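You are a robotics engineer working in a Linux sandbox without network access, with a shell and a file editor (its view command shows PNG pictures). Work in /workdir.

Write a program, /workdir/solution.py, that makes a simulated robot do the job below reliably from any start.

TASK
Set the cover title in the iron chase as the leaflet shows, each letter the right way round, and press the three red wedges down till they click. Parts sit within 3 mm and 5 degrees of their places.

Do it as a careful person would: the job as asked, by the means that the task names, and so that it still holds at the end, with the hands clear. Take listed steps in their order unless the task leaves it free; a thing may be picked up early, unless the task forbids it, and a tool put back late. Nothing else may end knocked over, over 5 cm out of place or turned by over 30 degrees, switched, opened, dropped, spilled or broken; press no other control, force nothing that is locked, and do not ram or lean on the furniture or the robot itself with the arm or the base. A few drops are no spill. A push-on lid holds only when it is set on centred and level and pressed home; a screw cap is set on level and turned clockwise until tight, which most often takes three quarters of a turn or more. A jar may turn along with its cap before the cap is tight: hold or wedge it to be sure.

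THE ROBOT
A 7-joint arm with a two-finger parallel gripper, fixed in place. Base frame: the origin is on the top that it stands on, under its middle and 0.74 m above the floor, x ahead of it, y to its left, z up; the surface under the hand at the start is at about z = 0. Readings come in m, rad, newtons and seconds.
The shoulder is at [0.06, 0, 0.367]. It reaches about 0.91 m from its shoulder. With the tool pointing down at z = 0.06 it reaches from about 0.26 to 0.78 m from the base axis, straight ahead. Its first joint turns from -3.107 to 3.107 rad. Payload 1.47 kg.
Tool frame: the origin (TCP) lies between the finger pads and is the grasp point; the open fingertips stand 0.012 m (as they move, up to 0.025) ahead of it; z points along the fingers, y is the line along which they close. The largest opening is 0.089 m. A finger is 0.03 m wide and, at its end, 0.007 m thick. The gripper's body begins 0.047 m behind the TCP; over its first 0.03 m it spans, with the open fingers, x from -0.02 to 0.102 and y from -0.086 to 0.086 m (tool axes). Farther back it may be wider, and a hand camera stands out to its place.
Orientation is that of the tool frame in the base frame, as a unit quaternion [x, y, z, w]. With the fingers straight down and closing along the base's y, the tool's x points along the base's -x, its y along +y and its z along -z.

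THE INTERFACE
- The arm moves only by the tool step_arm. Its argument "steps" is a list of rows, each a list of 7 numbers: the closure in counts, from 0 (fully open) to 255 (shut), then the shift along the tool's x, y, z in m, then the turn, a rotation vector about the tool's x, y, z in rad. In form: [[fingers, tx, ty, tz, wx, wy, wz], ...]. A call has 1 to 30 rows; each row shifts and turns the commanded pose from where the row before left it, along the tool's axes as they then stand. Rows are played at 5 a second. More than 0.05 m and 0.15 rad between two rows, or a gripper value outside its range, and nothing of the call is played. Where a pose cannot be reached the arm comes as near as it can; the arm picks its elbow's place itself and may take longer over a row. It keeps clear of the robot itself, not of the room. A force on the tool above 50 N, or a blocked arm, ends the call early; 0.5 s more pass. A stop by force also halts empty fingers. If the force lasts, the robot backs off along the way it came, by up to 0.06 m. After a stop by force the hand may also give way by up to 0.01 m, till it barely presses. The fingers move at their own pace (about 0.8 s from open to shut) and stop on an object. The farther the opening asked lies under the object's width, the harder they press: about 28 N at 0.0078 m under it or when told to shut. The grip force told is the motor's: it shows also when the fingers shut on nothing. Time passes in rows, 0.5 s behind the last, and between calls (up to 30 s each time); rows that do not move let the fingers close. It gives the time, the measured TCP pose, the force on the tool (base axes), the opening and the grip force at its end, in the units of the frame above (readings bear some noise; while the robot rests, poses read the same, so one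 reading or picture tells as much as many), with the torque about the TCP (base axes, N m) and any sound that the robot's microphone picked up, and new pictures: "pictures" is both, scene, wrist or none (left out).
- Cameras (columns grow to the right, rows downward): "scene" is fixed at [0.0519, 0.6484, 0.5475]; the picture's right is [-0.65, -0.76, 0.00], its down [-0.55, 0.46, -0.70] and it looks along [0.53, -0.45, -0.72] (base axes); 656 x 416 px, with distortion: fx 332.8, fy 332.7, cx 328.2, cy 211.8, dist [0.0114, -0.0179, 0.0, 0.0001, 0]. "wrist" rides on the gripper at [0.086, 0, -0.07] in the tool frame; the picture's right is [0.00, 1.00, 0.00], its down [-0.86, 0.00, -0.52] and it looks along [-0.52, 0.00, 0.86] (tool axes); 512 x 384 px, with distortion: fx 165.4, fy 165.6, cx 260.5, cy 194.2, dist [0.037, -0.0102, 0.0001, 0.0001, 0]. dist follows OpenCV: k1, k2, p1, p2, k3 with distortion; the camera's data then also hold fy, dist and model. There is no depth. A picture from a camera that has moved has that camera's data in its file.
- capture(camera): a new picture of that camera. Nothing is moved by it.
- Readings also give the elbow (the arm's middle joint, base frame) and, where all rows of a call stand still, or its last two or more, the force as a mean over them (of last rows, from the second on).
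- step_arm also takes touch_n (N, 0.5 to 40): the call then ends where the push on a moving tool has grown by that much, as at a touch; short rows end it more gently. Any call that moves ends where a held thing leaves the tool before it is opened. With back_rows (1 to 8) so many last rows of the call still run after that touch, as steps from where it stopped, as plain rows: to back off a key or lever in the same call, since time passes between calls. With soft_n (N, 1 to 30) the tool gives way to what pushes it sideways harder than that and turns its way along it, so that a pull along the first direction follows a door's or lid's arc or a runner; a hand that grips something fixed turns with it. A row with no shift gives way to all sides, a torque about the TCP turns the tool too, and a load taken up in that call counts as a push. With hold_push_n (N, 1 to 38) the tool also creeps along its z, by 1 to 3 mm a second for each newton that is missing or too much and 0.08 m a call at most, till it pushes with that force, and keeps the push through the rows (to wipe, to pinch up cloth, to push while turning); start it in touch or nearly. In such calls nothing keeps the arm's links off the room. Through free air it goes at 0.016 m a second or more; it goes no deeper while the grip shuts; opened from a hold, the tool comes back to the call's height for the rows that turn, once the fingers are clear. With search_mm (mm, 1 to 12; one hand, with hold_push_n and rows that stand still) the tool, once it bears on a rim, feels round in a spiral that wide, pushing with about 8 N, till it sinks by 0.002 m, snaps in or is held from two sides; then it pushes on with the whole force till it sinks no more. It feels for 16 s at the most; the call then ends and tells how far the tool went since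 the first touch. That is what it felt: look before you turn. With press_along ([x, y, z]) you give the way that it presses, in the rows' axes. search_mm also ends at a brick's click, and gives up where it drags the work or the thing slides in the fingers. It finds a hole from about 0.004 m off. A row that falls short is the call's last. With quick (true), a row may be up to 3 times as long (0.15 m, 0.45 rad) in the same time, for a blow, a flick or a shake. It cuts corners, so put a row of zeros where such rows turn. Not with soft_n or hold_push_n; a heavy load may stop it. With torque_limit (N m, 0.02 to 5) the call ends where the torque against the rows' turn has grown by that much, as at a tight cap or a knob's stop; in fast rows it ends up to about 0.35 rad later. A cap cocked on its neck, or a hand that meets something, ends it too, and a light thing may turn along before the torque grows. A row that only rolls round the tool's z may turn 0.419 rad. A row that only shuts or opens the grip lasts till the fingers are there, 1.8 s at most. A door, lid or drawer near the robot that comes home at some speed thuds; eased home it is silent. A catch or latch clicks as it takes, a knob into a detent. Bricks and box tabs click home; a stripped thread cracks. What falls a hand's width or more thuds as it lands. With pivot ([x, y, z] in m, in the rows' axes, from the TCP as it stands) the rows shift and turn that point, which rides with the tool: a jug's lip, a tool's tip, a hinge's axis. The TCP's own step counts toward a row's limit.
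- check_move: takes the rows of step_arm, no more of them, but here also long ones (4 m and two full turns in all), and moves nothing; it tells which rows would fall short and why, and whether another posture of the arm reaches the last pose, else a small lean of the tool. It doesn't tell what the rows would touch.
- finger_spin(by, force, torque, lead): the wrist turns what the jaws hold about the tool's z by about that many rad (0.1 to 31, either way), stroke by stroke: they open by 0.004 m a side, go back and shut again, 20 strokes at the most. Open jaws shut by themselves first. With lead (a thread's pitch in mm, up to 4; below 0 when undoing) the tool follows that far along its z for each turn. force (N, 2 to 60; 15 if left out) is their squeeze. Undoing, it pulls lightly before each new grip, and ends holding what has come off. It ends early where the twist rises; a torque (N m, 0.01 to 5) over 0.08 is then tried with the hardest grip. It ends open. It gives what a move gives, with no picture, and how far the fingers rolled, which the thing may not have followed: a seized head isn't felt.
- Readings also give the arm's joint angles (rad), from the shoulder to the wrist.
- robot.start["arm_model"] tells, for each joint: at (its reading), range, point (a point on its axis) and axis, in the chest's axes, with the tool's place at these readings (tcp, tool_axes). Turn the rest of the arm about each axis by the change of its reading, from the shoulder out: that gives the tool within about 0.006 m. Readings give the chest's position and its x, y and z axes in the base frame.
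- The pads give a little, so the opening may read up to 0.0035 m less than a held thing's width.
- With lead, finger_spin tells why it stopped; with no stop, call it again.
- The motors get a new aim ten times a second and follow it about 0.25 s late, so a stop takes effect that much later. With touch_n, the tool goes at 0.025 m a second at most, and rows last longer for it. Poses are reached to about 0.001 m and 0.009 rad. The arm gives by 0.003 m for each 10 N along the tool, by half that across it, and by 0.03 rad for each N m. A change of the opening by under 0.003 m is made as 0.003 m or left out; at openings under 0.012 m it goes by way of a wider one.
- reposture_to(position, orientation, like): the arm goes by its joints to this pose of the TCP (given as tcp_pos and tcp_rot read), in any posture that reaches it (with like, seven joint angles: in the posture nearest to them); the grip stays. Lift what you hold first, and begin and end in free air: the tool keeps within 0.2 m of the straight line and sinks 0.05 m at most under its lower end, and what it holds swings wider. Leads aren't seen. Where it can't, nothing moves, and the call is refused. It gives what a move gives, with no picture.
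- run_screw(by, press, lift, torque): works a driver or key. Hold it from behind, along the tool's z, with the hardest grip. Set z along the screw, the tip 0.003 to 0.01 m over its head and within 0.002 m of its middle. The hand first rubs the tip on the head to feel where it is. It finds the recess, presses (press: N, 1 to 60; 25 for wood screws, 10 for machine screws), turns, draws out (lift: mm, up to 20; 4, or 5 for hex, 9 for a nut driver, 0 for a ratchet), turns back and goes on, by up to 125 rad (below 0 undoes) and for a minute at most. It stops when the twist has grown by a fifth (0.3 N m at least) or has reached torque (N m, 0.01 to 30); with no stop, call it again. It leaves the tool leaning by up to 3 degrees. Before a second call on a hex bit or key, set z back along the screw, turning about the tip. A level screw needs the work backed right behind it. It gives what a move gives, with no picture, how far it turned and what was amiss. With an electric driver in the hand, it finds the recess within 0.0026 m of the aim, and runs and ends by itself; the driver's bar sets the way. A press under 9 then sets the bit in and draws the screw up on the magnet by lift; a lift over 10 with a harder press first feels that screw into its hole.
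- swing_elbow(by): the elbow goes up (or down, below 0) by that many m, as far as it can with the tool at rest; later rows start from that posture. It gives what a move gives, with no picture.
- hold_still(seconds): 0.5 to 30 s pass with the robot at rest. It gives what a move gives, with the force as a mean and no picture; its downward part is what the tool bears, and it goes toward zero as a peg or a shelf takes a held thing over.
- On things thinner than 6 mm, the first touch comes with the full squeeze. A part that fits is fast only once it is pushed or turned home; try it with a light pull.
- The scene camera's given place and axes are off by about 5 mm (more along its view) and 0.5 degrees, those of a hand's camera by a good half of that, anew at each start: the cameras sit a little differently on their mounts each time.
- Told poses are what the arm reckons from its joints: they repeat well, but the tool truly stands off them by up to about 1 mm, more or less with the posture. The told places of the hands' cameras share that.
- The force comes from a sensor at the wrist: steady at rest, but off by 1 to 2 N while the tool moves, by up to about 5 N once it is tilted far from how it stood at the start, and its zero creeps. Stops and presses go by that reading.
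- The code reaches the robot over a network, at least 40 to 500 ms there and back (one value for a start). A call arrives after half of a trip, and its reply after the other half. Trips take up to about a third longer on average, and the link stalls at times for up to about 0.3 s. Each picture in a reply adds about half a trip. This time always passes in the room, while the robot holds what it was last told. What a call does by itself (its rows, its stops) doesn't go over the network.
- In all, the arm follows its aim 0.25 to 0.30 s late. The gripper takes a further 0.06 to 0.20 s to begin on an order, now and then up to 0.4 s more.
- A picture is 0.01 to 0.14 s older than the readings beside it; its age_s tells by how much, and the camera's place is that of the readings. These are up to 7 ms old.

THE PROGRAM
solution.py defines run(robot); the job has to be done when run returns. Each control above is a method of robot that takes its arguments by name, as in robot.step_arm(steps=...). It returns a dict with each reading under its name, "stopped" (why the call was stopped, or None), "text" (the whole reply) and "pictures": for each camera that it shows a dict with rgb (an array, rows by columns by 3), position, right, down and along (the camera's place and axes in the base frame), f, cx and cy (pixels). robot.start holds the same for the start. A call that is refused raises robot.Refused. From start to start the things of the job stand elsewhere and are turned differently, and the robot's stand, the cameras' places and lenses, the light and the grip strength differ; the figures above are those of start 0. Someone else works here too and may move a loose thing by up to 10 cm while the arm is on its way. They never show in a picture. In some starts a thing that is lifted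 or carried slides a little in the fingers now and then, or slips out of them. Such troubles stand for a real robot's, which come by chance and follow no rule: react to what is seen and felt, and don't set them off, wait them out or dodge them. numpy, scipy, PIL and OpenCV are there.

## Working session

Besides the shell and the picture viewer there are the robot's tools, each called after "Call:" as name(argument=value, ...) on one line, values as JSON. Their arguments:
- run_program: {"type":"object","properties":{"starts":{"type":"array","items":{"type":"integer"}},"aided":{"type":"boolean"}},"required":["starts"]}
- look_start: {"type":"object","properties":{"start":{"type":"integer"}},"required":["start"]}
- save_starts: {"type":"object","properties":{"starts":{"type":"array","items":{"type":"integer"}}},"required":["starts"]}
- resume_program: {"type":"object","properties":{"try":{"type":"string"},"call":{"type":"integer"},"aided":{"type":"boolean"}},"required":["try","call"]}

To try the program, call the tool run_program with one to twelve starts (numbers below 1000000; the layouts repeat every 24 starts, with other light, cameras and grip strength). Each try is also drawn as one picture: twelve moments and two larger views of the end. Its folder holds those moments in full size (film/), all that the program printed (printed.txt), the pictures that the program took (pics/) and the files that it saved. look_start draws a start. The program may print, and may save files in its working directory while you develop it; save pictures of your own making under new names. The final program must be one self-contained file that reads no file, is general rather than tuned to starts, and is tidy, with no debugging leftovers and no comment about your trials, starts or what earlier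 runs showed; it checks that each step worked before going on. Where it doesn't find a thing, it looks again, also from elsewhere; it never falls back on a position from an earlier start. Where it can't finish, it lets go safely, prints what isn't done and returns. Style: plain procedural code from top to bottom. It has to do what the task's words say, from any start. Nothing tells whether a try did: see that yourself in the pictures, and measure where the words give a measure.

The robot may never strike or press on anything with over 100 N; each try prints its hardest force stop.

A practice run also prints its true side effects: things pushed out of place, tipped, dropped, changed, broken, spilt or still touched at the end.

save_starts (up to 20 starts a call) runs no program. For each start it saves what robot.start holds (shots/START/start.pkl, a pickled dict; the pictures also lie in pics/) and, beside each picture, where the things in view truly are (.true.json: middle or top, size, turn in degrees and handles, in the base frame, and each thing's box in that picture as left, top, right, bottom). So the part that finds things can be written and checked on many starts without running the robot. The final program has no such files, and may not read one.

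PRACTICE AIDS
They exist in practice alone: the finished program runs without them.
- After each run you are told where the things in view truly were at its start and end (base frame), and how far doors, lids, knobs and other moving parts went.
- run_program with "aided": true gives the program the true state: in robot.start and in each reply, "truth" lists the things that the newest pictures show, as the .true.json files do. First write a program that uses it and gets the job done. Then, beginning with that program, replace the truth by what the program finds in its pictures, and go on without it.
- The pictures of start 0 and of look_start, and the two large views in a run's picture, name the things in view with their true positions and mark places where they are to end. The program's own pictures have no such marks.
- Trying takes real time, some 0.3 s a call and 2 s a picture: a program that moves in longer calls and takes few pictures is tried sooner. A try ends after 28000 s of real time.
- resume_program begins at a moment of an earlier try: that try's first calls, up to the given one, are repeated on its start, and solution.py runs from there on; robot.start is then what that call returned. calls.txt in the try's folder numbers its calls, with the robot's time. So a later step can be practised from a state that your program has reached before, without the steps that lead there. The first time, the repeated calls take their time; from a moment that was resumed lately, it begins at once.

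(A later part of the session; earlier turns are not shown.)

```bash
cd /workdir && cat src/45_grips.py
```

```text
# ---------------------------------------------------------------- the places in the chase

def slot_for(kind, place, aside, across, depth, offset=0.0, pushes=(LEFTWARDS, UPWARDS), yaw=0.0, snug=False):
    """Where a part belongs, how far aside it is set down, how it is held for that and which ways it is pushed."""
    place = flat(*place, CHASE[2] / 2 - BED[2] + size_of(kind)[2] / 2, yaw)
    return Record(kind=kind, place=place, entry=shifted(place, MM * np.r_[aside, 0]), across=across, depth=depth * MM,
                  offset=offset * MM, pushes=pushes, snug=snug, tries=0, begun=False, hemmed=False, presses=0,
                  clicked=False)


def lay_out():
    """The slots in the leaflet's order. Parts go in with room for the fingers and are then pushed home."""
    left, top = -BED[0] / 2, BED[1] / 2
    slots, y = [], top
    for bar, line in zip(("long bar", "thin strip"), LINES):
        length, width, _ = size_of(bar)
        slots.append(slot_for(bar, (left + length / 2, y - width / 2), (3, -18), 1, 11, snug=True))
        x, y = left, y - width - BLOCK_LENGTH * MM
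        for letter in line:
            width, length, _ = size_of(letter)
            slots.append(slot_for(letter, (x + width / 2, y + length / 2), (4, -10.5), 1, 11.5,
                                  (FINGER_WIDTH - width) / 2 / MM + 1.5, snug=True))
            x += width
    length, width, _ = size_of("long bar")
    slots.append(slot_for("long bar", (left + length / 2, y - width / 2), (31, -7), 1, 11.5, 51.5))
    x, y = left + length, y - width
    length, width, _ = size_of("side bar")
    slots.append(slot_for("side bar", (x + width / 2, top - length / 2), (5, -16.5), 1, 6.5, -50, (UPWARDS, LEFTWARDS),
                          np.pi / 2))
    for first, second in (RIBS[:2], RIBS[2:4]):
        slots.append(slot_for("short wedge", ((first[0] + second[0]) / 2, (y - top) / 2), (0, -0.5), 0, 7.5, -8.5, ()))
    slots.append(slot_for("long wedge", ((x + width - left) / 2, (RIBS[4][1] + RIBS[5][1]) / 2), (0.5, 0), 0, 7.5, -8.5,
                          (), np.pi / 2))
    return slots


def miss_of(job, thing, slot):
    """How far a part is off the slot, in the chase's axes: its shift and its turn."""
    frame = inverse(job.chase) @ thing.frame
    turns = [turn_vector(frame[:3, :3] @ same @ slot.place[:3, :3].T) for same in likenesses(thing.kind)]
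    return frame[:3, 3] - slot.place[:3, 3], min(turns, key=np.linalg.norm)


def lines_up(job, thing, slot):
    """Whether a part stands in the slot or where it can be pushed into it from."""
    aside = np.abs(slot.entry[:3, 3] - slot.place[:3, 3])
    reach = np.maximum(aside + 0.006, 0.018) if slot.pushes else aside + 0.004
    (x, y, z), spin = miss_of(job, thing, slot)
    return -0.004 < x < reach[0] and -reach[1] < y < 0.004 and abs(z) < 0.004 and np.linalg.norm(spin) < 0.35


def part_in(job, slot):
    """The slot's part, or None. Once later parts hem it in, it counts even if it has been knocked out of line."""
    for thing in job.things:
        if thing.kind == slot.kind and thing is not job.held:
            shift, spin = miss_of(job, thing, slot)
            near = (np.abs(shift) < (0.035, 0.018, 0.004)).all() and np.linalg.norm(spin[:2]) < 0.3
            if lines_up(job, thing, slot) or near and slot.hemmed:
                return thing
    return None


def is_placed(job, thing):
    return in_chase(job, thing) and any(thing is part_in(job, slot) for slot in job.slots if slot.kind == thing.kind)


def stray_part(job):
    """The topmost of the parts that are in the way, standing on end or lying on the chase in no slot; or None."""
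    strays = [thing for thing in job.things
              if thing.frame[2, 3] > 0.045 or in_chase(job, thing) and not is_placed(job, thing)]
    return max(strays, key=lambda thing: thing.frame[2, 3], default=None)


def is_backed(job, thing, way):
    """Whether another part stands behind it, which a push that way has to go through."""
    across, own = np.cross(UP, way), outline_in_chase(job, thing)
    for other in others_than(job, thing):
        corners = outline_in_chase(job, other)
        spans = own @ across, corners @ across
        shared = min(map(max, spans)) - max(map(min, spans))
        if in_chase(job, other) and shared > 0.005 and -0.012 < (own @ way).min() - (corners @ way).max() < 0.02:
            return True
    return False


def way_to_go(job, thing, slot, way):
    """How far the hindmost corner of a part is from home."""
    return (carry(slot.place, hull_of(thing.kind)) @ way).min() - (outline_in_chase(job, thing) @ way).min()


def push_due(job, thing, slot):
    """The way in which a part in its slot still has to be pushed, or None."""
    for way in slot.pushes:
        pushed_on_later = thing.kind in LETTERS if way is UPWARDS else slot.hemmed
        slack = 0.003 if pushed_on_later else 0.0022
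        if way_to_go(job, thing, slot, way) > slack and not is_backed(job, thing, way):
            return way
    return None


# ---------------------------------------------------------------- choosing grips

def hover_over(tool, load=((0, 0, 0),)):
    """Where the hand travels above that pose: the higher, the farther its load reaches out and could droop."""
    lever = np.linalg.norm(load @ tool[:2, :3].T, axis=1).max()
    return shifted(tool, max(0.03, CARRY_HEIGHT + DROOP * lever - tool[2, 3]) * UP)


def way_in(job, thing, hold):
    """How the open hand gets to that grip on the part, and back with it; None if it can't."""
    size = size_of(thing.kind)
    tool, width = thing.frame @ hold, np.abs(hold[:3, 1]) @ size
    if clearance(job, tool, width, obstacles(job, thing)) < 1.5 * MM or posture(job.model, tool) is None:
        return None
    boxes, load = obstacles(job), carry(inverse(hold), lattice(-size / 2, size / 2, 0.01))
    height = max(hover_over(tool, load)[2, 3], carry(thing.frame, hull_of(thing.kind))[:, 2].max() + 0.052)
    outward = turn((0, 0, bearing(tool[:3, 3])))[:, 0]
    for spare, out, draw in product((0.014, 0.008), (UP - tool[:3, 1] * tool[2, 1], -tool[:3, 2]), (0, 0.04, 0.08)):
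        path = [shifted(tool, back * out) for back in (0, 0.01, 0.02, 0.03)]
        path.append(shifted(path[-1], draw * outward))
        path.append(shifted(path[-1], max(0, height - path[-1][2, 3]) * UP))
        if all(clearance(job, frame, width + spare, boxes) > 2 * MM for frame in path) \
                and clearance(job, path[-1], width, (), load) > 0.005 and posture(job.model, path[-1]) is not None:
            back = [leg(path[3], step=0.006, rest=0), leg(path[4], step=0.01, rest=0), leg(path[5], step=0.015)]
            return Record(hold=hold, width=width, opening=width + spare, tool=tool, hover=path[-1], back=back)
    return None


def setting_grip(job, thing, slot):
    """A grip with which the part can go straight into the slot, or None."""
    size, options = size_of(thing.kind), []
    for less, same, sign in product((0, 0.003), likenesses(thing.kind), (1, -1)):
        if (thing.frame[:3, :3] @ same)[2, 2] < 0.85 or less > slot.depth / 3:
            continue
        closing = sign * np.eye(3)[slot.across]
        height = size[2] / 2 - slot.depth + less + tip_length(size[slot.across])
        seat = pose(slot.offset * np.eye(3)[1 - slot.across] + height * UP, np.c_[np.cross(UP, closing), closing, -UP])
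        goal = job.chase @ slot.entry @ seat
        hover = hover_over(goal, carry(inverse(seat), hull_of(thing.kind)))
        ends = [posture(job.model, frame) for frame in (thing.frame @ pose(axes=same) @ seat, goal, hover)]
        if all(angles is not None for angles in ends) and clearance(job, goal, size[slot.across]) > 2 * MM:
            options.append((less, max(abs(angles[6]) for angles in ends), same, seat))
    for _, _, same, seat in sorted(options, key=lambda option: option[:2]):
        grip = way_in(job, thing, pose(axes=same) @ seat)
        if grip:
            grip.same = same
            return grip
    return None


def entry_pose(job, slot, opening):
    """The tool's pose that sets the held part down by its slot, nudged to where the fingers have room to open."""
    goal, boxes, load = job.chase @ slot.entry @ job.hold, obstacles(job), load_of(job)
    nudges = [shift * MM * job.chase[:3, 0] for shift in (np.linspace(-3, 3, 13) if slot.pushes else [0])]

    def worth(nudge):
        room = clearance(job, shifted(goal, nudge + 0.004 * UP), opening, boxes, load)
        return min(room, 0.002) - 0.3 * np.linalg.norm(nudge)

    return shifted(goal, max(nudges, key=worth))


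def turns_left(kind, up):
    """How often a part that has this direction up must be turned over in the hand to be upright."""
    if max((same @ up)[2] for same in likenesses(kind)) > 0.9:
        return 0
    across = np.abs(np.cross(up, UP))
    return 1 if across.max() > 0.5 and across @ size_of(kind) < 0.06 else 2


def turns_to_go(thing):
    return turns_left(thing.kind, up_of(thing.kind, thing.frame[:3, :3]))


def pad_points(kind, across):
    """Points on the faces of a part that the pads press on, and the area that each stands for."""
    low, high = -size_of(kind) / 2, size_of(kind) / 2
    if across != 2 and kind in LETTERS:
        high[2] -= RELIEF
    if across != 2 and kind in WEDGES:
        low[2] = high[2] - WEDGE_SHOULDER
    ticks = [[0.0] if axis == across else np.arange(low[axis] + MM, high[axis], 2 * MM) for axis in range(3)]
    return np.array(list(product(*ticks))), (2 * MM) ** 2


def squared(hold):
    """A grip as it is once the pads have centred the part and squared it up."""
    closing = np.round(hold[:3, 1])
    hold = pose(axes=turn(swing(hold[:3, 1], closing))) @ hold
    return shifted(hold, -closing * (closing @ hold[:3, 3]))


def holds_with(thing, across, tool, laid):
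    """The grips with those tool axes that stay off the ground, now and once the part is turned by laid; their costs.

    The fingertips have to reach well past the part's edge, or they would ride up over it as they close."""
    axes, width = thing.frame[:3, :3], size_of(thing.kind)[across]
    corners = hull_of(thing.kind) @ axes.T
    along = np.cross(tool[:, 1], UP) / np.linalg.norm(np.cross(tool[:, 1], UP))
    rising = np.cross(along, tool[:, 1])
    tips = corners_of((FINGER_WIDTH, width + 2 * FINGER_THICKNESS + 0.01, 1e-6)) @ tool.T
    body = (hand_points(0.03)[1] - tip_length(width) * UP) @ tool.T
    spare = height_of(thing.kind, laid @ axes) + min((tips @ laid[2]).min(), (body @ laid[2]).min() - 0.004)
    pads, cell = pad_points(thing.kind, across)
    for gap, slide in product((0.003, 0.006, 0.0095), np.linspace(-1, 1, 17) * ((corners @ along).max() + 0.008)):
        lift = max(corners[:, 2].min() + gap, corners[:, 2].max() - 0.024) - tips[:, 2].min()
        tip = slide * along + lift / rising[2] * rising
        if rising @ laid[2] > 0.7:
            tip += max(0, gap - spare - tip @ laid[2]) / (rising @ laid[2]) * rising
        low = spare + tip @ laid[2]
        x, _, z = ((pads @ axes.T - tip) @ tool).T
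        depths = -z[(np.abs(x) < FINGER_WIDTH / 2) & (z < 0) & (z > -0.03)]
        area = cell * len(depths)
        if low > 0.002 and area > 25 * MM ** 2 and depths.max() > 0.003:
            hold = pose(axes=axes.T) @ pose(tip - tip_length(width) * tool[:, 2], tool)
            yield hold, 1e-4 / area + 8 * abs(slide) + 0.001 / min(gap, low)


def turning_grips(thing, most_left):
    """Grips on a part, each with the way up in which it can put the part down again; the best first."""
    kind, axes, grips = thing.kind, thing.frame[:3, :3], []
    now = up_of(kind, axes)
    for across, sign, lean, up in product(range(3), (1, -1), np.radians(np.arange(-60, 61, 15)), ups_of(kind)):
        if size_of(kind)[across] > 0.06 or max(abs(now[across]), abs(up[across])) > 0.1 \
                or now @ up < -0.5 or turns_left(kind, up) > min(turns_left(kind, now), most_left):
            continue
        closing = sign * axes[:, across]
        fingers = turn(lean * closing) @ turn(swing(closing * (1, 1, 0), closing)) @ -UP
        laid = turn(swing(axes @ up, UP))
        righting = swing(laid @ fingers, -UP)
        slant = np.linalg.norm(righting)
        drop = max(0, slant - 1.07)  # what the hand can't lean, the part tips by itself once it is let go
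        if drop <= (0 if kind in BARS else 0.28):
            laid = turn(righting * drop / max(slant, 1)) @ laid
            effort = 0.3 * (abs(lean) + slant) + 6 * drop
            tool = np.c_[np.cross(closing, fingers), closing, fingers]
            grips += [Record(left=turns_left(kind, up), cost=cost + effort, hold=hold, axes=laid @ axes,
                             family=(across, sign, lean, *up)) for hold, cost in holds_with(thing, across, tool, laid)]
    return sorted(grips, key=lambda grip: (grip.left, grip.cost))


def free_spots(job, thing):
    """Roomy spots on the mat: first where the arm is at its ease, then farther out, where the hand can lean."""
    points = carry(job.mat, list(product(np.arange(-0.42, 0.43, 0.015), np.arange(-0.135, 0.125, 0.015), [0.015])))
    boxes = [box_of(other) for other in others_than(job, thing)] + [(job.chase, CHASE)]
    room = np.min([gap_to_box(points, frame, size) for frame, size in boxes], axis=0)
    room = np.minimum(room, 0.025 - gap_to_box(points, job.mat, MAT + UP))
    worth = np.minimum(room, 0.045 + size_of(thing.kind).max() / 2) \
        - 0.1 * np.abs(carry(inverse(job.mat), points)[:, 1] + 0.02) \
        - 0.05 * np.linalg.norm(points - thing.frame[:3, 3], axis=1)
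    spots, radii = [], np.linalg.norm(points[:, :2] - SHOULDER, axis=1)
    for count, wanted, weight in ((5, 0.47, 0.2), (10, 0.62, 0.5)):
        for point in points[np.argsort(weight * np.abs(radii - wanted) - worth)]:
            if len(spots) < count and all(np.linalg.norm(point - spot) > 0.045 for spot in spots):
                spots.append(point)
    return spots


def supposing(job, thing, put):
    """The job as it would stand with the part put there."""
    return Record(**{**vars(job), "things": others_than(job, thing) + [put], "held": None})


def can_go_on(job, thing, slot):
    """Whether the part, lying so, can be got into the slot by moves that each bring it nearer to upright."""
    left = turns_to_go(thing)
    return (staging_grip(job, thing, slot, left - 1) if left else setting_grip(job, thing, slot)) is not None


def putting_place(job, thing, hold, axes, suits=lambda then, put: True):
    """A suitable place on the mat where the part, held so, can be put down with those axes or turned from them."""
    size = size_of(thing.kind)
    heading = heading_and_lean(pose(axes=axes) @ hold)[0] - bearing(thing.frame[:3, 3])
    swerves = sorted(np.arange(12) * np.pi / 6, key=lambda swerve: abs(wrap(swerve)) + abs(wrap(heading + swerve)))
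    for spot, swerve in product(free_spots(job, thing), swerves):
        turned = turn((0, 0, swerve + bearing(spot) - bearing(thing.frame[:3, 3]))) @ axes
        put = Record(kind=thing.kind, frame=pose((*spot[:2], MAT[2] + height_of(thing.kind, turned)), turned))
        then = supposing(job, thing, put)
        outline = carry(put.frame, lattice(-size / 2, size / 2, 0.008))
        if within(job.mat, MAT - 0.02, outline).all() and not within(job.chase, CHASE, outline).any() \
                and room_round(outline, np.zeros(len(outline)), obstacles(then, put)[1:]) > 0.0135:
            grip = way_in(then, put, hold)
            if grip and suits(then, put):
                return grip
    return None


def staging_grip(job, thing, slot, most_left=2):
    """A grip with which the part can be put down at a handier place, upright if it can be, or None."""
    tried, dead_ends = set(), [thing.frame]

    def suits(then, put):
        if any(np.abs(put.frame - frame).max() < 0.03 for frame in dead_ends):
            return False
        dead_ends.append(put.frame)
        return slot is None or can_go_on(then, put, slot)

    for option in turning_grips(thing, most_left):
        grip = option.family not in tried and way_in(job, thing, option.hold)
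        if grip:
            tried.add(option.family)
            grip.put = putting_place(job, thing, squared(option.hold), option.axes, suits)
            if grip.put:
                return grip
    return None


def sliding_pose(job, thing, way, angle=0.0):
    """The tool's pose from which the shut fingers, on top of a part, can turn it and shift it that way; or None."""
    size, middle, boxes = size_of(thing.kind), thing.frame[:3, 3], obstacles(job, thing)
    top = middle + height_of(thing.kind, settled(job, thing.kind, thing.frame)[:3, :3]) * UP
    long_axis = thing.frame[:3, size.argmax()] * size.max()
    for lean, along, swerve in product((0, 0.3, -0.3, 0.55), (0, 0.3, -0.3), np.array([0, 4, 2, 6, 1, 3, 5, 7]) / 4):
        axes = tool_axes(yaw_of(long_axis) + swerve * np.pi, lean * turn((0, 0, bearing(middle)))[:, 1])
        tips = hand_points(0.0)[0] @ axes.T
        start = pose(top + along * long_axis - tips[tips[:, 2] < tips[:, 2].min() + 0.5 * MM].mean(0), axes)
        path = [shifted(turned_about(start, middle, angle * t), way * t) for t in np.linspace(0, 1, 5)]
        if all(clearance(job, shifted(tool, 0.002 * UP), 0.0, boxes) > MM and posture(job.model, tool) is not None
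               for tool in path + [shifted(start, 0.04 * UP)]):
            return start
    return None


def way_into_the_open(job, thing):
    """The shift that brings a part to where it can be gripped."""
    size, middle = size_of(thing.kind), thing.frame[:3, 3]
    outline, boxes = carry(thing.frame, lattice(-size / 2, size / 2, 0.006)), obstacles(job, thing)
    on_table = middle[2] < height_of(thing.kind, settled(job, thing.kind, thing.frame)[:3, :3]) + 0.002
    barriers = (boxes if on_table else boxes[1:]) + fixtures(job)

    def room(points):
        return room_round(points + 0.002 * UP, np.zeros(len(points)), [box for box in barriers if box[1][2] > 0.005])

    def worth(way):
        edge = gap_to_box((outline + way) * (1, 1, 0), job.mat, MAT + UP)
        return min(room(outline + way), max(edge.min(), -edge.max())) - 0.1 * np.linalg.norm(way) \
            - 0.2 * abs(radius(middle + way) - 0.47)

    least = min(room(outline), 0.003) - MM
    ways = [turn((0, 0, angle))[:, 0] * length for angle in np.arange(16) * np.pi / 8 for length in (0.02, 0.04, 0.06)]
    ways = [way for way in ways if all(room(outline + way * t) > least for t in np.linspace(0, 1, 7))]
    for way in sorted(ways, key=worth, reverse=True)[:16]:
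        put = Record(kind=thing.kind, frame=settled(job, thing.kind, shifted(thing.frame, way)))
        if sliding_pose(job, thing, way) is not None and staging_grip(supposing(job, thing, put), put, None):
            return way
    raise Trouble(f"{name_of(thing.kind)} can't be slid into the open")


def push_poses(job, thing, slot, way):
    """The opening, and the tool's poses from and to which the fingers' edges push the part home; or None."""
    ahead = job.chase[:3, :3] @ way
    corners, across = carry(thing.frame, hull_of(thing.kind)), np.cross(UP, ahead)
    home = (carry(job.chase @ slot.place, hull_of(thing.kind)) @ ahead).min() + 0.002
    opening, options = 0.05 if np.ptp(corners @ across) > 0.08 else 0.0, []
    for height, gap, aside, sign in product((0.004, 0.014), (0.003, 0.0015), MM * np.r_[0, 2, -2, 5, -5], (1, -1)):
        axes = tool_axes(yaw_of(sign * ahead))
        middle = thing.frame[:3, 3] + aside * across
        middle[2] = floor_height(job) + height + tip_length(opening)
        start, end = (pose(middle + (face - FINGER_WIDTH / 2 - middle @ ahead) * ahead, axes)
                      for face in ((corners @ ahead).min() - gap, home))
        end = shifted(end, 0.0005 * job.chase[:3, :3] @ (way - LEFTWARDS - UPWARDS))
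        if abs(wrap(bearing(middle) - yaw_of(axes[:, 0]))) < WRIST_TURN:
            room = min(gap, 0.002, *(clearance(job, tool, opening, obstacles(job, thing))
                                     for tool in (start, shifted(start, 0.001 * ahead))))
            cost = -room - 0.1 * gap + 0.03 * height + 0.1 * abs(aside) \
                + 1e-4 * abs(wrap(yaw_of(axes[:, 0]) - yaw_of(job.aim[:3, 0])))
            options.append((cost, room, start, end))
    for _, room, start, end in sorted(options, key=lambda option: option[0]):
        if room > 0.5 * MM and clearance(job, end, opening) > 0 and posture(job.model, start) is not None:
            return opening, start, end
    return None
```

```bash
cd /workdir && cat src/50_hand.py
```

```text
# ---------------------------------------------------------------- handling the parts

def name_of(kind):
    return "a flower block" if kind == "*" else f"the letter {kind}" if kind in LETTERS else f"the {kind}"


def refresh(job, views, thing):
    """Measure a part anew in the pictures; it has to show in the last of them."""
    found = seek_again(job, views, thing, 0.03 if thing.kind in BARS else 0.008)
    if found and thing.kind in LETTERS and found.frame[2, 2] > 0.85:
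        readings = [(legibility(views, kind, found.frame @ flat(0, 0, 0, yaw))[0], kind, yaw)
                    for kind in LETTERS for yaw in (0, np.pi)]
        read, kind, yaw = max(readings)
        if read > found.read + 0.02:
            found = appraise(job, views, kind, found.frame @ flat(0, 0, 0, yaw), others_than(job, thing))
    if not found or not appraise(job, views[-1:], found.kind, found.frame, others_than(job, thing)).real:
        job.doubt = thing.frame[:3, 3]
        forget(job, thing)
        raise Trouble(f"{name_of(thing.kind)} is not where it was")
    kind, thing.kind, thing.frame, thing.read = thing.kind, found.kind, found.frame, found.read
    if kind != found.kind:
        raise Trouble(f"{name_of(kind)} was misread")


def inspect(job, thing):
    """Look at a part and its neighbours from above; at a tilted one also from the side."""
    top = np.r_[thing.frame[:2, 3], carry(thing.frame, hull_of(thing.kind))[:, 2].max()]
    height = top[2] + (0.15 if thing.kind in BARS else 0.12)
    aslant = [] if lies_flat(job, thing.kind, thing.frame) else [(top, height, -0.01)]
    views = look(job, aslant + [(top, height, 0.085)])
    if not views:
        raise Trouble(f"{name_of(thing.kind)} can't be looked at")
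    if distance(thing.frame, job.chase) < 0.14:
        follow_chase(job, views)
    refresh(job, views, thing)
    review(job, views, top, (0.3, 0.3), left_out=thing)
    return views


def check_hold(job):
    """Raise if the part is no longer between the fingers."""
    width = np.abs(job.hold[:3, 1]) @ size_of(job.held.kind)
    if not width - 0.0045 < job.reply["opening"] < width + 0.0022:
        raise Trouble(f"{name_of(job.held.kind)} is not in the grip as it should be")


def pick(job, thing, views, choose):
    """Take the part with the grip that choose() gives, after a last look from over it."""
    grip = choose()
    job.misses += 1
    for _ in range(3):
        if grip is None:
            break
        travel(job, grip.hover, grip.opening, picture=True)
        views = views[:2] + [view_of(job, job.reply)]
        refresh(job, views, thing)
        again = way_in(job, thing, grip.hold)
        if again and distance(again.hover, grip.hover) < 0.008:
            vars(grip).update(vars(again))
            take(job, thing, grip)
            job.misses = 0
            return grip
        grip = choose()
    raise Trouble(f"there is no way to grip {name_of(thing.kind)}")


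def take(job, thing, grip):
    job.doubt = thing.frame[:3, 3]
    legs = [leg(piece.goal, grip.opening, 0.005, rest=0) for piece in grip.back[1::-1]] + [leg(grip.tool, step=0.002)]
    if move(job, legs, touch=5):
        move(job, grip.back)
        raise Trouble(f"the fingers met something beside {name_of(thing.kind)}")
    set_fingers(job, 0.0)
    job.held, job.hold = thing, squared(inverse(thing.frame) @ job.tool)
    try:
        check_hold(job)
    except Trouble:
        job.held = None
        set_fingers(job, max(grip.opening, job.reply["opening"] + 0.008))
        move(job, grip.back)
        raise
    move(job, grip.back)
    check_hold(job)


def held_prior(tool, expected):
    """A part may slide and swivel between the pads, but hardly across them."""
    axes = block_diag(tool[:3, :3], tool[:3, :3])
    firmness = axes @ np.diag([1e6, 1e7, 1e6, 4e3, 2e3, 4e3]) @ axes.T
    return lambda frame: (np.r_[(expected - frame)[:3, 3], turn_vector(expected[:3, :3] @ frame[:3, :3].T)], firmness)


def measure_hold(job, view):
    """See how the part sits in the fingers; if it is not where it was gripped, it has slid."""
    if job.held.kind in WEDGES:  # one view tells too little of so plain a shape, and its taper forgives much
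        return
    tool, form = job.tool, form_of(job.held.kind, 0.002)

    def fitted(guess):
        frame = fit([view], form, guess, held_prior(tool, guess), spreads=(1.5, 1.0, 0.7, 0.5))
        return support([view], form, frame)[0], frame

    match, frame = fitted(job.held.frame)
    if match < 0.7:
        pad = pose(tip_length(job.reply["opening"]) * UP - 0.006 * UP)
        guesses = [tool @ pad @ pose((x, 0, z), turn((0, swivel, 0))) @ inverse(pad) @ inverse(job.hold)
                   for x, z, swivel in product(np.arange(-0.009, 0.0091, 0.003), np.arange(-0.003, 0.0091, 0.003),
                                               np.arange(-0.3, 0.31, 0.1))]
        others = [fitted(guess) for _, guess in search([view], form, np.array(guesses), 0, MM)[:4]]
        frame = max((match + 0.06, frame), *others, key=lambda result: result[0])[1]
    job.held.frame, job.hold = frame, inverse(frame) @ tool


def lower(job, goal):
    """Bring the held part down till it bears, and tell how far above the goal that is."""
    over = shifted(goal, min(0.026, job.aim[2, 3] - goal[2, 3]) * UP)
    move(job, [leg(over, step=0.005), leg(shifted(goal, 0.003 * UP), step=0.002, rest=0),
               leg(shifted(goal, -0.003 * UP), step=0.0008, rest=0)], touch=3.5)
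    check_hold(job)
    return job.tool[2, 3] - goal[2, 3]


def let_go(job, opening):
    thing, job.held = job.held, None
    thing.examined = False
    thing.frame = settled(job, thing.kind, thing.frame)
    set_fingers(job, opening)


def put_down(job, place):
    """Put the held part on the mat, at the place that was planned for it."""
    frame = place.tool @ inverse(place.hold)
    travel(job, place.hover, picture=True)
    check_hold(job)
    measure_hold(job, view_of(job, job.reply))
    put = Record(kind=job.held.kind, frame=frame)
    place = way_in(supposing(job, job.held, put), put, job.hold) or place
    job.doubt = frame[:3, 3]
    if lower(job, place.tool) > 0.008:
        raise Trouble(f"{name_of(put.kind)} met something on the way down")
    move(job, [leg(shifted(job.aim, 0.0012 * UP), step=0.0006, rest=2)])  # let go under load, a part may spring over
    job.held.read = 0.0
    let_go(job, place.opening)
    move(job, place.back)


def stage(job, thing, views, slot):
    """Move a part to a free spot, turning it nearer to upright on the way."""
    put_down(job, pick(job, thing, views, lambda: staging_grip(job, thing, slot)).put)


def set_in(job, thing, views, slot):
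    """Carry a part to its slot and set it down there."""
    same = pose(axes=pick(job, thing, views, lambda: setting_grip(job, thing, slot)).same)
    thing.frame, job.hold = thing.frame @ same, inverse(same) @ job.hold
    opening = max(size_of(thing.kind)[slot.across] + 0.003, 0.0125)
    for _ in range(3):
        travel(job, hover_over(job.chase @ slot.entry @ job.hold, load_of(job)), picture=True)
        check_hold(job)
        view = view_of(job, job.reply)
        measure_hold(job, view)
        follow_chase(job, [view])
        goal = entry_pose(job, slot, opening)
        if distance(goal, job.aim) > 0.008:
            continue
        job.doubt, slot.begun = goal[:3, 3], True
        for one, following in zip(job.slots, job.slots[1:]):
            one.hemmed = following.begun and one.kind not in WEDGES
        if lower(job, goal) < (0.008 if slot.kind in WEDGES else 0.0035):
            if slot.snug:
                ahead = job.chase[:3, :3] @ LEFTWARDS
                move(job, [leg(shifted(job.aim, 0.0025 * ahead), step=0.001, rest=0),
                           leg(shifted(job.aim, 0.006 * ahead), step=0.0006)], touch=2.2)
                move(job, [leg(shifted(job.aim, -0.001 * ahead), step=0.0005)])
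            let_go(job, opening)
            rise(job)
            return
        rise(job)
    raise Trouble(f"{name_of(thing.kind)} does not go into its place")


def push(job, thing, way, angle, opening, start, end):
    """Push a part along with the edges of the fingers till it is stopped, which also turns it square by that angle."""
    travel(job, hover_over(start), opening)
    job.doubt = start[:3, 3]
    if move(job, [leg(shifted(start, 0.018 * UP), step=0.005), leg(start, step=0.002)], touch=4):
        raise Trouble(f"the fingers met something behind {name_of(thing.kind)}")
    ahead = job.chase[:3, :3] @ way
    near = shifted(end, -min(0.0045, distance(start, end)) * ahead)
    move(job, [leg(near, step=0.002, rest=0), leg(end, step=0.0006)], touch=2.5)
    face, square = job.tool[:3, 3] @ ahead + FINGER_WIDTH / 2, turned_about(thing.frame, thing.frame[:3, 3], angle)
    thing.frame = shifted(square, max(0, face - (carry(square, hull_of(thing.kind)) @ ahead).min()) * ahead)
    clear = shifted(job.aim, -min(0.004, distance(start, job.aim)) * ahead)
    move(job, [leg(clear, step=0.001, rest=2), leg(hover_over(clear), step=0.008)])


def slide(job, thing, way, angle=0.0):
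    """Turn a part and shift it, with the shut fingers on top of it."""
    job.doubt, start = thing.frame[:3, 3], sliding_pose(job, thing, way, angle)
    if start is None:
        raise Trouble(f"there is no room to slide {name_of(thing.kind)}")
    travel(job, shifted(start, 0.04 * UP), 0.0)
    legs = [leg(shifted(start, 0.015 * UP), step=0.005), leg(shifted(start, -0.004 * UP), step=0.0007)]
    met = move(job, legs, touch=3)
    if not met or job.tool[2, 3] > start[2, 3] + 0.006:
        raise Trouble(f"the fingers did not land on {name_of(thing.kind)}")
    hold, turned = inverse(job.tool) @ thing.frame, turned_about(job.aim, thing.frame[:3, 3], angle)
    move(job, [leg(job.aim, rest=4), leg(turned, rest=0), leg(shifted(turned, way), step=0.003)], touch=15, bear=4)
    thing.frame, thing.examined = settled(job, thing.kind, job.tool @ hold), False
    move(job, [leg(shifted(job.aim, 0.004 * UP), step=0.001), leg(shifted(job.aim, 0.04 * UP), step=0.008)])


def bring_home(job, thing, slot, way):
    """Push a part that way into its slot; slide it there if it is out of line or there is no room behind it."""
    shift, spin = miss_of(job, thing, slot)
    poses = lines_up(job, thing, slot) and push_poses(job, thing, slot, way)
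    if poses:
        push(job, thing, way, -spin[2], *poses)
    else:
        slide(job, thing, job.chase[:3, :3] @ (shift * (-1, -1, 0)), np.clip(-spin[2], -1, 1))


def require_shown(job, shown):
    for slot, good in shown:
        if not good:
            job.doubt = (job.chase @ slot.place)[:3, 3]
            raise Trouble(f"{name_of(slot.kind)} does not show in its place")


def look_at_slot(job, slot):
    """See that the part stands in its slot. If another seems gone or shifted, one picture is not enough to act on."""
    job.doubt = (job.chase @ slot.place)[:3, 3]
    views = look(job, [(job.doubt, 0.15, 0.075)])
    shown = read_form(job, views) if views else []
    require_shown(job, [(slot, any(good for one, good in shown if one is slot))])
    require_shown(job, [(one, is_set(job, one) and (good or distance(one.place, slot.place) > 0.07))
                        for one, good in shown if one is not slot])


def check_form(job):
    """See that all the parts set so far still stand in their slots."""
    require_shown(job, read_form(job, look_at_form(job)))


def set_down_here(job):
    """Lower whatever the hand holds till it bears, and let go of it."""
    job.doubt = job.held.frame[:3, 3]
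    forget(job, job.held)
    tips = carry(job.aim, hand_points(round(job.reply["opening"], 3))[0])
    move(job, [leg(shifted(job.aim, -tips[:, 2].min() * UP), step=0.002)], touch=3)
    job.held = None
    set_fingers(job, job.reply["opening"] + 0.01)
    rise(job)


def press(job, thing, slot):
    """Press a wedge down with the shut fingers till it clicks."""
    top = carry(thing.frame, size_of(thing.kind) / 2 * UP)
    headings = yaw_of((job.chase @ slot.place)[:3, 0]) + np.array([0, np.pi, np.pi / 2, -np.pi / 2])
    tools = [pose(top + tip_length(0) * UP, tool_axes(heading)) for heading in headings]
    tools = [tool for tool in tools if clearance(job, tool, 0) > 2 * MM]
    tool = next((tool for tool in tools if posture(job.model, tool) is not None), None)
    if tool is None:
        raise Trouble(f"{name_of(thing.kind)} can't be reached")
    travel(job, hover_over(tool), 0.0)
    job.doubt, clicks = top, job.clicks
    move(job, [leg(shifted(tool, 0.008 * UP), step=0.005), leg(shifted(tool, -0.002 * UP), step=0.001)], touch=3)
    slot.presses += 1
    for _ in range(20):
        if job.clicks == clicks and job.reply["contact_force"][2] < 41:
            move(job, [leg(shifted(job.aim, -0.0012 * UP), step=0.0006)])
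    slot.clicked = job.clicks > clicks
    move(job, [leg(hover_over(tool), step=0.005)])
```

```bash
cd /workdir && cat src/20_arm.py
```

```text
# ---------------------------------------------------------------- what the arm can reach

def tip_length(opening):
    return np.interp(opening, *TIP_BY_OPENING)


def forward(model, angles):
    """The tool's pose, the joints' axes and a point on each of them."""
    axes, points, frame = [], [], pose(model.chest)
    for axis, point, change in zip(model.axis, model.point, angles - model.at):
        axes.append(frame[:3, :3] @ axis)
        points.append(carry(frame, point))
        spin = turn(axis * change)
        frame = frame @ pose(point - spin @ point, spin)
    return frame @ model.tool, np.array(axes), np.array(points)


def posture(model, goal, bend=3.12, twist=WRIST_TURN):
    """Joint angles that reach the pose with the elbow up and no more bend in it or twist in the wrist, or None."""
    position = goal[:3, 3]
    out = np.clip(radius(position - 0.25 * goal[:3, 2]), 0.2, 0.7)
    angles = np.array([bearing(position), 2.2 * out - 0.5, 0, 3.6 - 3.3 * out, 0, 0.7,
                       wrap(bearing(position) - heading_and_lean(goal)[0])])
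    ease = np.array([1, 1, 0.15, 1, 1, 1, 1])
    for _ in range(25):
        frame, axes, points = forward(model, angles)
        error = np.r_[position - frame[:3, 3], 0.3 * turn_vector(goal[:3, :3] @ frame[:3, :3].T)]
        if np.linalg.norm(error) < 0.5 * MM:
            roomy = 0.62 < angles[3] < bend - 0.1 * abs(angles[4]) and angles[5] > -0.5 \
                and max(abs(angles[4]) + 0.6, abs(angles[6])) < twist
            return angles if roomy else None
        jacobian = np.r_[np.cross(axes, frame[:3, 3] - points).T, 0.3 * axes.T] * ease
        step = ease * (jacobian.T @ np.linalg.solve(jacobian @ jacobian.T + 1e-4 * np.eye(6), error))
        angles = np.clip(angles + step / max(1, np.abs(step).max() / 0.4), *model.limits)
    return None


def finger_boxes(opening):
    """One finger from its tip to its root, as boxes in the tool's frame."""
    tip, inner, side = tip_length(opening), opening / 2, FINGER_WIDTH / 2
    return (((-side, inner, tip - 0.026), (side, inner + FINGER_THICKNESS, tip)),
            ((-0.009, inner, tip - 0.026), (0.009, inner + 0.013, tip - 0.0075)),
            ((-side, inner, tip - 0.05), (side, inner + 0.02, tip - 0.03)),
            ((-side, min(inner, 0.025), tip - 0.10), (side, inner + 0.042, tip - 0.055)))


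@lru_cache(None)
def hand_points(opening):
    """Points on the fingertips and on the rest of the hand, in the tool's frame."""
    pieces = [lattice(*box, spacing) for box, spacing in zip(finger_boxes(opening), (0.004, 0.005, 0.01, 0.015))]
    finger, links = np.concatenate(pieces[:2]), np.concatenate(pieces[2:])
    body = np.r_[lattice((-0.022, -0.055, -0.085), (0.022, 0.055, -0.042), 0.015),
                 lattice((-0.038, -0.045, -0.15), (0.06, 0.045, -0.085), 0.025),
                 lattice((-0.042, -0.042, -0.28), (0.042, 0.042, -0.15), 0.03),
                 lattice((0.06, -0.025, -0.11), (0.103, 0.025, -0.047), 0.012)]
    mirror = [1, -1, 1]
    return np.r_[finger, finger * mirror], np.r_[links, links * mirror, body]


def fixtures(job):
    """The robot's stand, the leaflet and the walls, as boxes."""
    sheet = job.leaflet @ pose(axes=turn((LEAFLET_SLOPE, 0, 0))) @ pose((0, LEAFLET[1] / 2, -0.03))
    return [(pose(middle), np.array(size)) for middle, size in STAND] + [(sheet, np.r_[LEAFLET, 0.06])] \
        + [(job.mat @ pose(middle), np.array(size)) for middle, size in WALLS]


def obstacles(job, left_out=None):
    """The mat, the chase and the parts that lie about, as boxes."""
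    boxes = [(job.mat, MAT * (1, 1, 2))]
    if job.chase is not None:
        boxes += chase_walls(job) + [(shifted(job.chase, -BED[2] / 2 * UP), CHASE - BED[2] * UP)]
    return boxes + [box_of(thing) for thing in job.things if thing is not left_out and thing is not job.held]


def room_round(points, margins, boxes):
    """The least distance of the points from the boxes, less their margins."""
    room = 0.02
    for frame, size in boxes:
        near = (np.abs(points - frame[:3, 3]) < np.abs(frame[:3, :3]) @ size / 2 + 0.025).all(1)
        if near.any():
            room = min(room, (gap_to_box(points[near], frame, size) - margins[near]).min())
    return room


def clearance(job, tool, opening, boxes=(), load=()):
    """Room round the hand and its load: the hand's body needs more of it than the fingertips."""
    fingers, body = hand_points(round(opening, 3))
    points = carry(tool, np.r_[np.reshape(load, (-1, 3)), fingers, body])
    margins = np.r_[np.zeros(len(points) - len(body)), np.full(len(body), 0.004)]
    return min((points[:, 2] - margins).min(), room_round(points, margins, boxes),
               room_round(points, margins + 0.002, fixtures(job)))


def load_of(job):
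    """Points on the part in the hand, in the tool's frame."""
    if job.held is None:
        return ()
    return carry(inverse(job.hold), lattice(-size_of(job.held.kind) / 2, size_of(job.held.kind) / 2, 0.005))


# ---------------------------------------------------------------- moving

def tool_pose(reply):
    return pose(reply["tcp_pos"], Rotation.from_quat(reply["tcp_rot"]).as_matrix())


def between(start, goal, step):
    """Poses on the straight way from start to goal."""
    shift, spin = goal[:3, 3] - start[:3, 3], turn_vector(goal[:3, :3] @ start[:3, :3].T)
    count = int(max(1, np.ceil(np.linalg.norm(shift) / step), np.ceil(np.linalg.norm(spin) / 0.1)))
    return [pose(start[:3, 3] + shift * t, turn(spin * t) @ start[:3, :3]) for t in np.arange(1, count + 1) / count]


def leg(goal, opening=None, step=0.045, rest=1):
    """A straight move, its longest row and the still rows behind it."""
    return Record(goal=goal, opening=opening, step=step, rest=rest)


def rows_for(job, legs):
    rows, poses, frame, opening = [], [], job.aim, job.opening
    for piece in legs:
        opening = opening if piece.opening is None else piece.opening
        for following in between(frame, piece.goal, piece.step) + [piece.goal] * piece.rest:
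            change = inverse(frame) @ following
            closure = np.clip(255 * (1 - opening / WIDE), 0, 255)
            rows.append([float(v) for v in (closure, *change[:3, 3], *turn_vector(change[:3, :3]))])
            poses.append((following, opening))
            frame = following
    return rows, poses


def take_reply(job, reply, aim):
    """Note a reply, and keep the commanded pose in step with the measured one."""
    job.reply, job.tool = reply, tool_pose(reply)
    job.clicks += "snap" in str(reply.get("heard")) or "click" in str(reply.get("heard"))
    if job.held is not None:
        job.held.frame = job.tool @ inverse(job.hold)
    error = job.tool[:3, 3] - aim[:3, 3]
    twist = turn_vector(job.tool[:3, :3] @ aim[:3, :3].T)
    if np.linalg.norm(reply["contact_force"]) > 4:
        job.aim = aim
    else:
        share = 1.0 if np.linalg.norm(error) > 1.5 * MM else 0.4
        lag = 1.0 if np.linalg.norm(twist) > 0.015 else 0.4
        job.aim = pose(aim[:3, 3] + share * error, turn(lag * twist) @ aim[:3, :3])


def move(job, legs, picture=False, touch=None, bear=None):
    """Play the legs. With touch, stop at that force and tell whether it came to that; with bear, press down with it."""
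    rows, poses = rows_for(job, legs)
    guard = {} if touch is None else {"touch_n": touch}
    if bear is not None:
        guard.update(hold_push_n=bear, press_along=(-job.aim[2, :3]).tolist())
    for begin in range(0, len(rows), 30):
        end = min(begin + 30, len(rows))
        wanted = "wrist" if picture and end == len(rows) else "none"
        reply = job.robot.step_arm(steps=rows[begin:end], pictures=wanted, **guard)
        aim, job.opening = poses[end - 1]
        short = "out of reach" in reply["text"]
        take_reply(job, reply, tool_pose(reply) if reply["stopped"] or short or bear else aim)
        if touch is not None and "force" in (reply["stopped"] or ""):
            return True
        if reply["stopped"] or short:
            raise Trouble(reply["stopped"] or "a pose is out of reach")
    return False


def set_fingers(job, opening, picture=False):
    row = [float(np.clip(255 * (1 - opening / WIDE), 0, 255)), 0, 0, 0, 0, 0, 0]
    reply = job.robot.step_arm(steps=[row] * (1 + (opening != job.opening)), pictures="wrist" if picture else "none")
    job.opening = opening
    take_reply(job, reply, tool_pose(reply) if reply["stopped"] else job.aim)


def roomier(job, frame, draw, lift):
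    """The pose, lifted and drawn away from the robot's stand and the walls."""
    inward = carry(job.mat, [np.clip(carry(inverse(job.mat), frame[:3, 3])[0], -0.3, 0.3), 0, 0])
    inward[:2] += (inward[:2] - SHOULDER) * max(0, 0.33 / radius(inward) - 1)
    way = (inward - frame[:3, 3]) * [1, 1, 0]
    return shifted(frame, way * min(1, draw / max(np.linalg.norm(way), MM)) + lift * UP)


def arc(start, goal):
    """Poses round the robot from start to goal; the wrist goes the way that its joint allows."""
    ends = [np.r_[bearing(frame[:3, 3]), radius(frame[:3, 3]), frame[2, 3], lean,
                  np.clip(wrap(bearing(frame[:3, 3]) - heading), -WRIST_TURN, WRIST_TURN)]
            for frame in (start, goal) for heading, lean in [heading_and_lean(frame)]]
    return [pose((*(SHOULDER + out * np.array([np.cos(angle), np.sin(angle)])), z), tool_axes(angle - wrist, lean))
            for angle, out, z, *lean, wrist in np.linspace(*ends, 5)]


def sweep_of(model, start, end):
    """The tool's poses as the joints go evenly from one posture to another."""
    count = int(np.linalg.norm((end - start) * (20, 20, 20, 16, 10, 10, 6))) + 3
    return [forward(model, angles)[0] for angles in np.linspace(start, end, count)]


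def route(job, goal):
    """Stops, with their joint angles, by which the hand gets to the goal through free air; None if there are none."""
    boxes, load, opening = obstacles(job) + [(pose(), CLUTTER)], load_of(job), job.reply["opening"]
    least = min(0.008, *(clearance(job, frame, opening, boxes, load) - 2 * MM for frame in (job.aim, goal)))

    def is_free(start, end):
        path = sweep_of(job.model, start, end)
        points = np.array([frame[:3, 3] for frame in path])
        return np.linalg.norm(points - np.linspace(points[0], points[-1], len(path)), axis=1).max() < 0.16 \
            and points[:, 2].min() > points[[0, -1], 2].min() - 0.035 \
            and all(clearance(job, frame, opening, boxes, load) > least for frame in path[1:-1])

    for draw, lift in ((0, 0.03), (0.06, 0.05), (0.06, 0), (0, 0.10), (0.12, 0.10), (0.06, 0.16)):
        frames = arc(*(roomier(job, frame, draw, lift) for frame in (job.aim, goal))) + [goal]
        ahead = [(frame, posture(job.model, frame, 3.15, 3.0)) for frame in frames]
        if ahead[-1][1] is None:
            raise Trouble("a pose is out of reach")
        ahead, stops = [stop for stop in ahead if stop[1] is not None], [(job.aim, np.array(job.reply["joint angles"]))]
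        while ahead:
            index = next((i for i in range(len(ahead))[::-1] if is_free(stops[-1][1], ahead[i][1])), None)
            if index is None:
                break
            stops.append(ahead[index])
            ahead = ahead[index + 1:]
        if not ahead:
            return stops[1:]
    return None


def travel(job, goal, opening=None, picture=False):
    """Go to a pose above the things on the bench. The arm goes by its joints, and so keeps its elbow up."""
    opening = job.opening if opening is None else opening
    if opening < job.opening:
        set_fingers(job, opening)
    stops = route(job, goal)
    for _ in range(3):
        if stops is None:
            move(job, [leg(roomier(job, job.aim, 0.04, 0.05), step=0.015)])
            stops = route(job, goal)
    if stops is None:
        raise Trouble("there is no free way for the hand")
    for frame, angles in stops:
        try:
            reply = job.robot.reposture_to(position=frame[:3, 3].tolist(), like=angles.tolist(),
                                           orientation=Rotation.from_matrix(frame[:3, :3]).as_quat().tolist())
        except job.robot.Refused:
            path = sweep_of(job.model, np.array(job.reply["joint angles"]), angles)
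            move(job, [leg(passing, step=0.02, rest=0) for passing in path[1:-1]] + [leg(frame, step=0.02)])
            continue
        take_reply(job, reply, tool_pose(reply) if reply["stopped"] else frame)
        if reply["stopped"]:
            raise Trouble(reply["stopped"])
    if picture or opening != job.opening:
        set_fingers(job, opening, picture)


def rise(job):
    """Straight up to where the hand and its load are over all things."""
    points = np.r_[np.reshape(load_of(job), (-1, 3)), hand_points(round(job.reply["opening"], 3))[0]]
    lack = 0.05 - carry(job.aim, points)[:, 2].min()
    if lack > MM:
        move(job, [leg(shifted(job.aim, lack * UP), step=0.008)])


def viewpoint(job, target, height, ahead, heading=None, firm=0.02):
    """A free pose whose camera is that high, with the target that far ahead of the fingers."""
    if heading is None:
        heading = heading_and_lean(job.aim)[0]
    outward = np.r_[(target[:2] - SHOULDER) / radius(target), 0]
    options = product(np.linspace(-np.pi, np.pi, 17)[1:], (0, 0.25, -0.25, -0.5), (0, -0.03, 0.03, -0.06, -0.1),
                      (0, 0.04, 0.08))
    for swerve, lean, slide, extra in sorted(options, key=lambda o: firm * abs(o[0]) + 0.15 * abs(o[1])
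                                            + abs(o[2]) + 1.1 * o[3]):
        axes = tool_axes(heading + swerve, lean * np.cross(outward, UP))
        depth = (height + extra - target[2] + (axes @ ((ahead + slide, 0, 0) - CAMERA))[2]) / -axes[2, 2]
        tool = pose(target - axes @ (ahead + slide, 0, depth), axes)
        lowest = carry(tool, np.concatenate(hand_points(WIDE)))[:, 2].min()
        if ahead + slide < 0.115 and lowest > 0.045 and clearance(job, tool, WIDE, obstacles(job)) > 0.01 \
                and posture(job.model, tool, bend=2.9) is not None:
            return tool
    raise Trouble("no place to look from")
```

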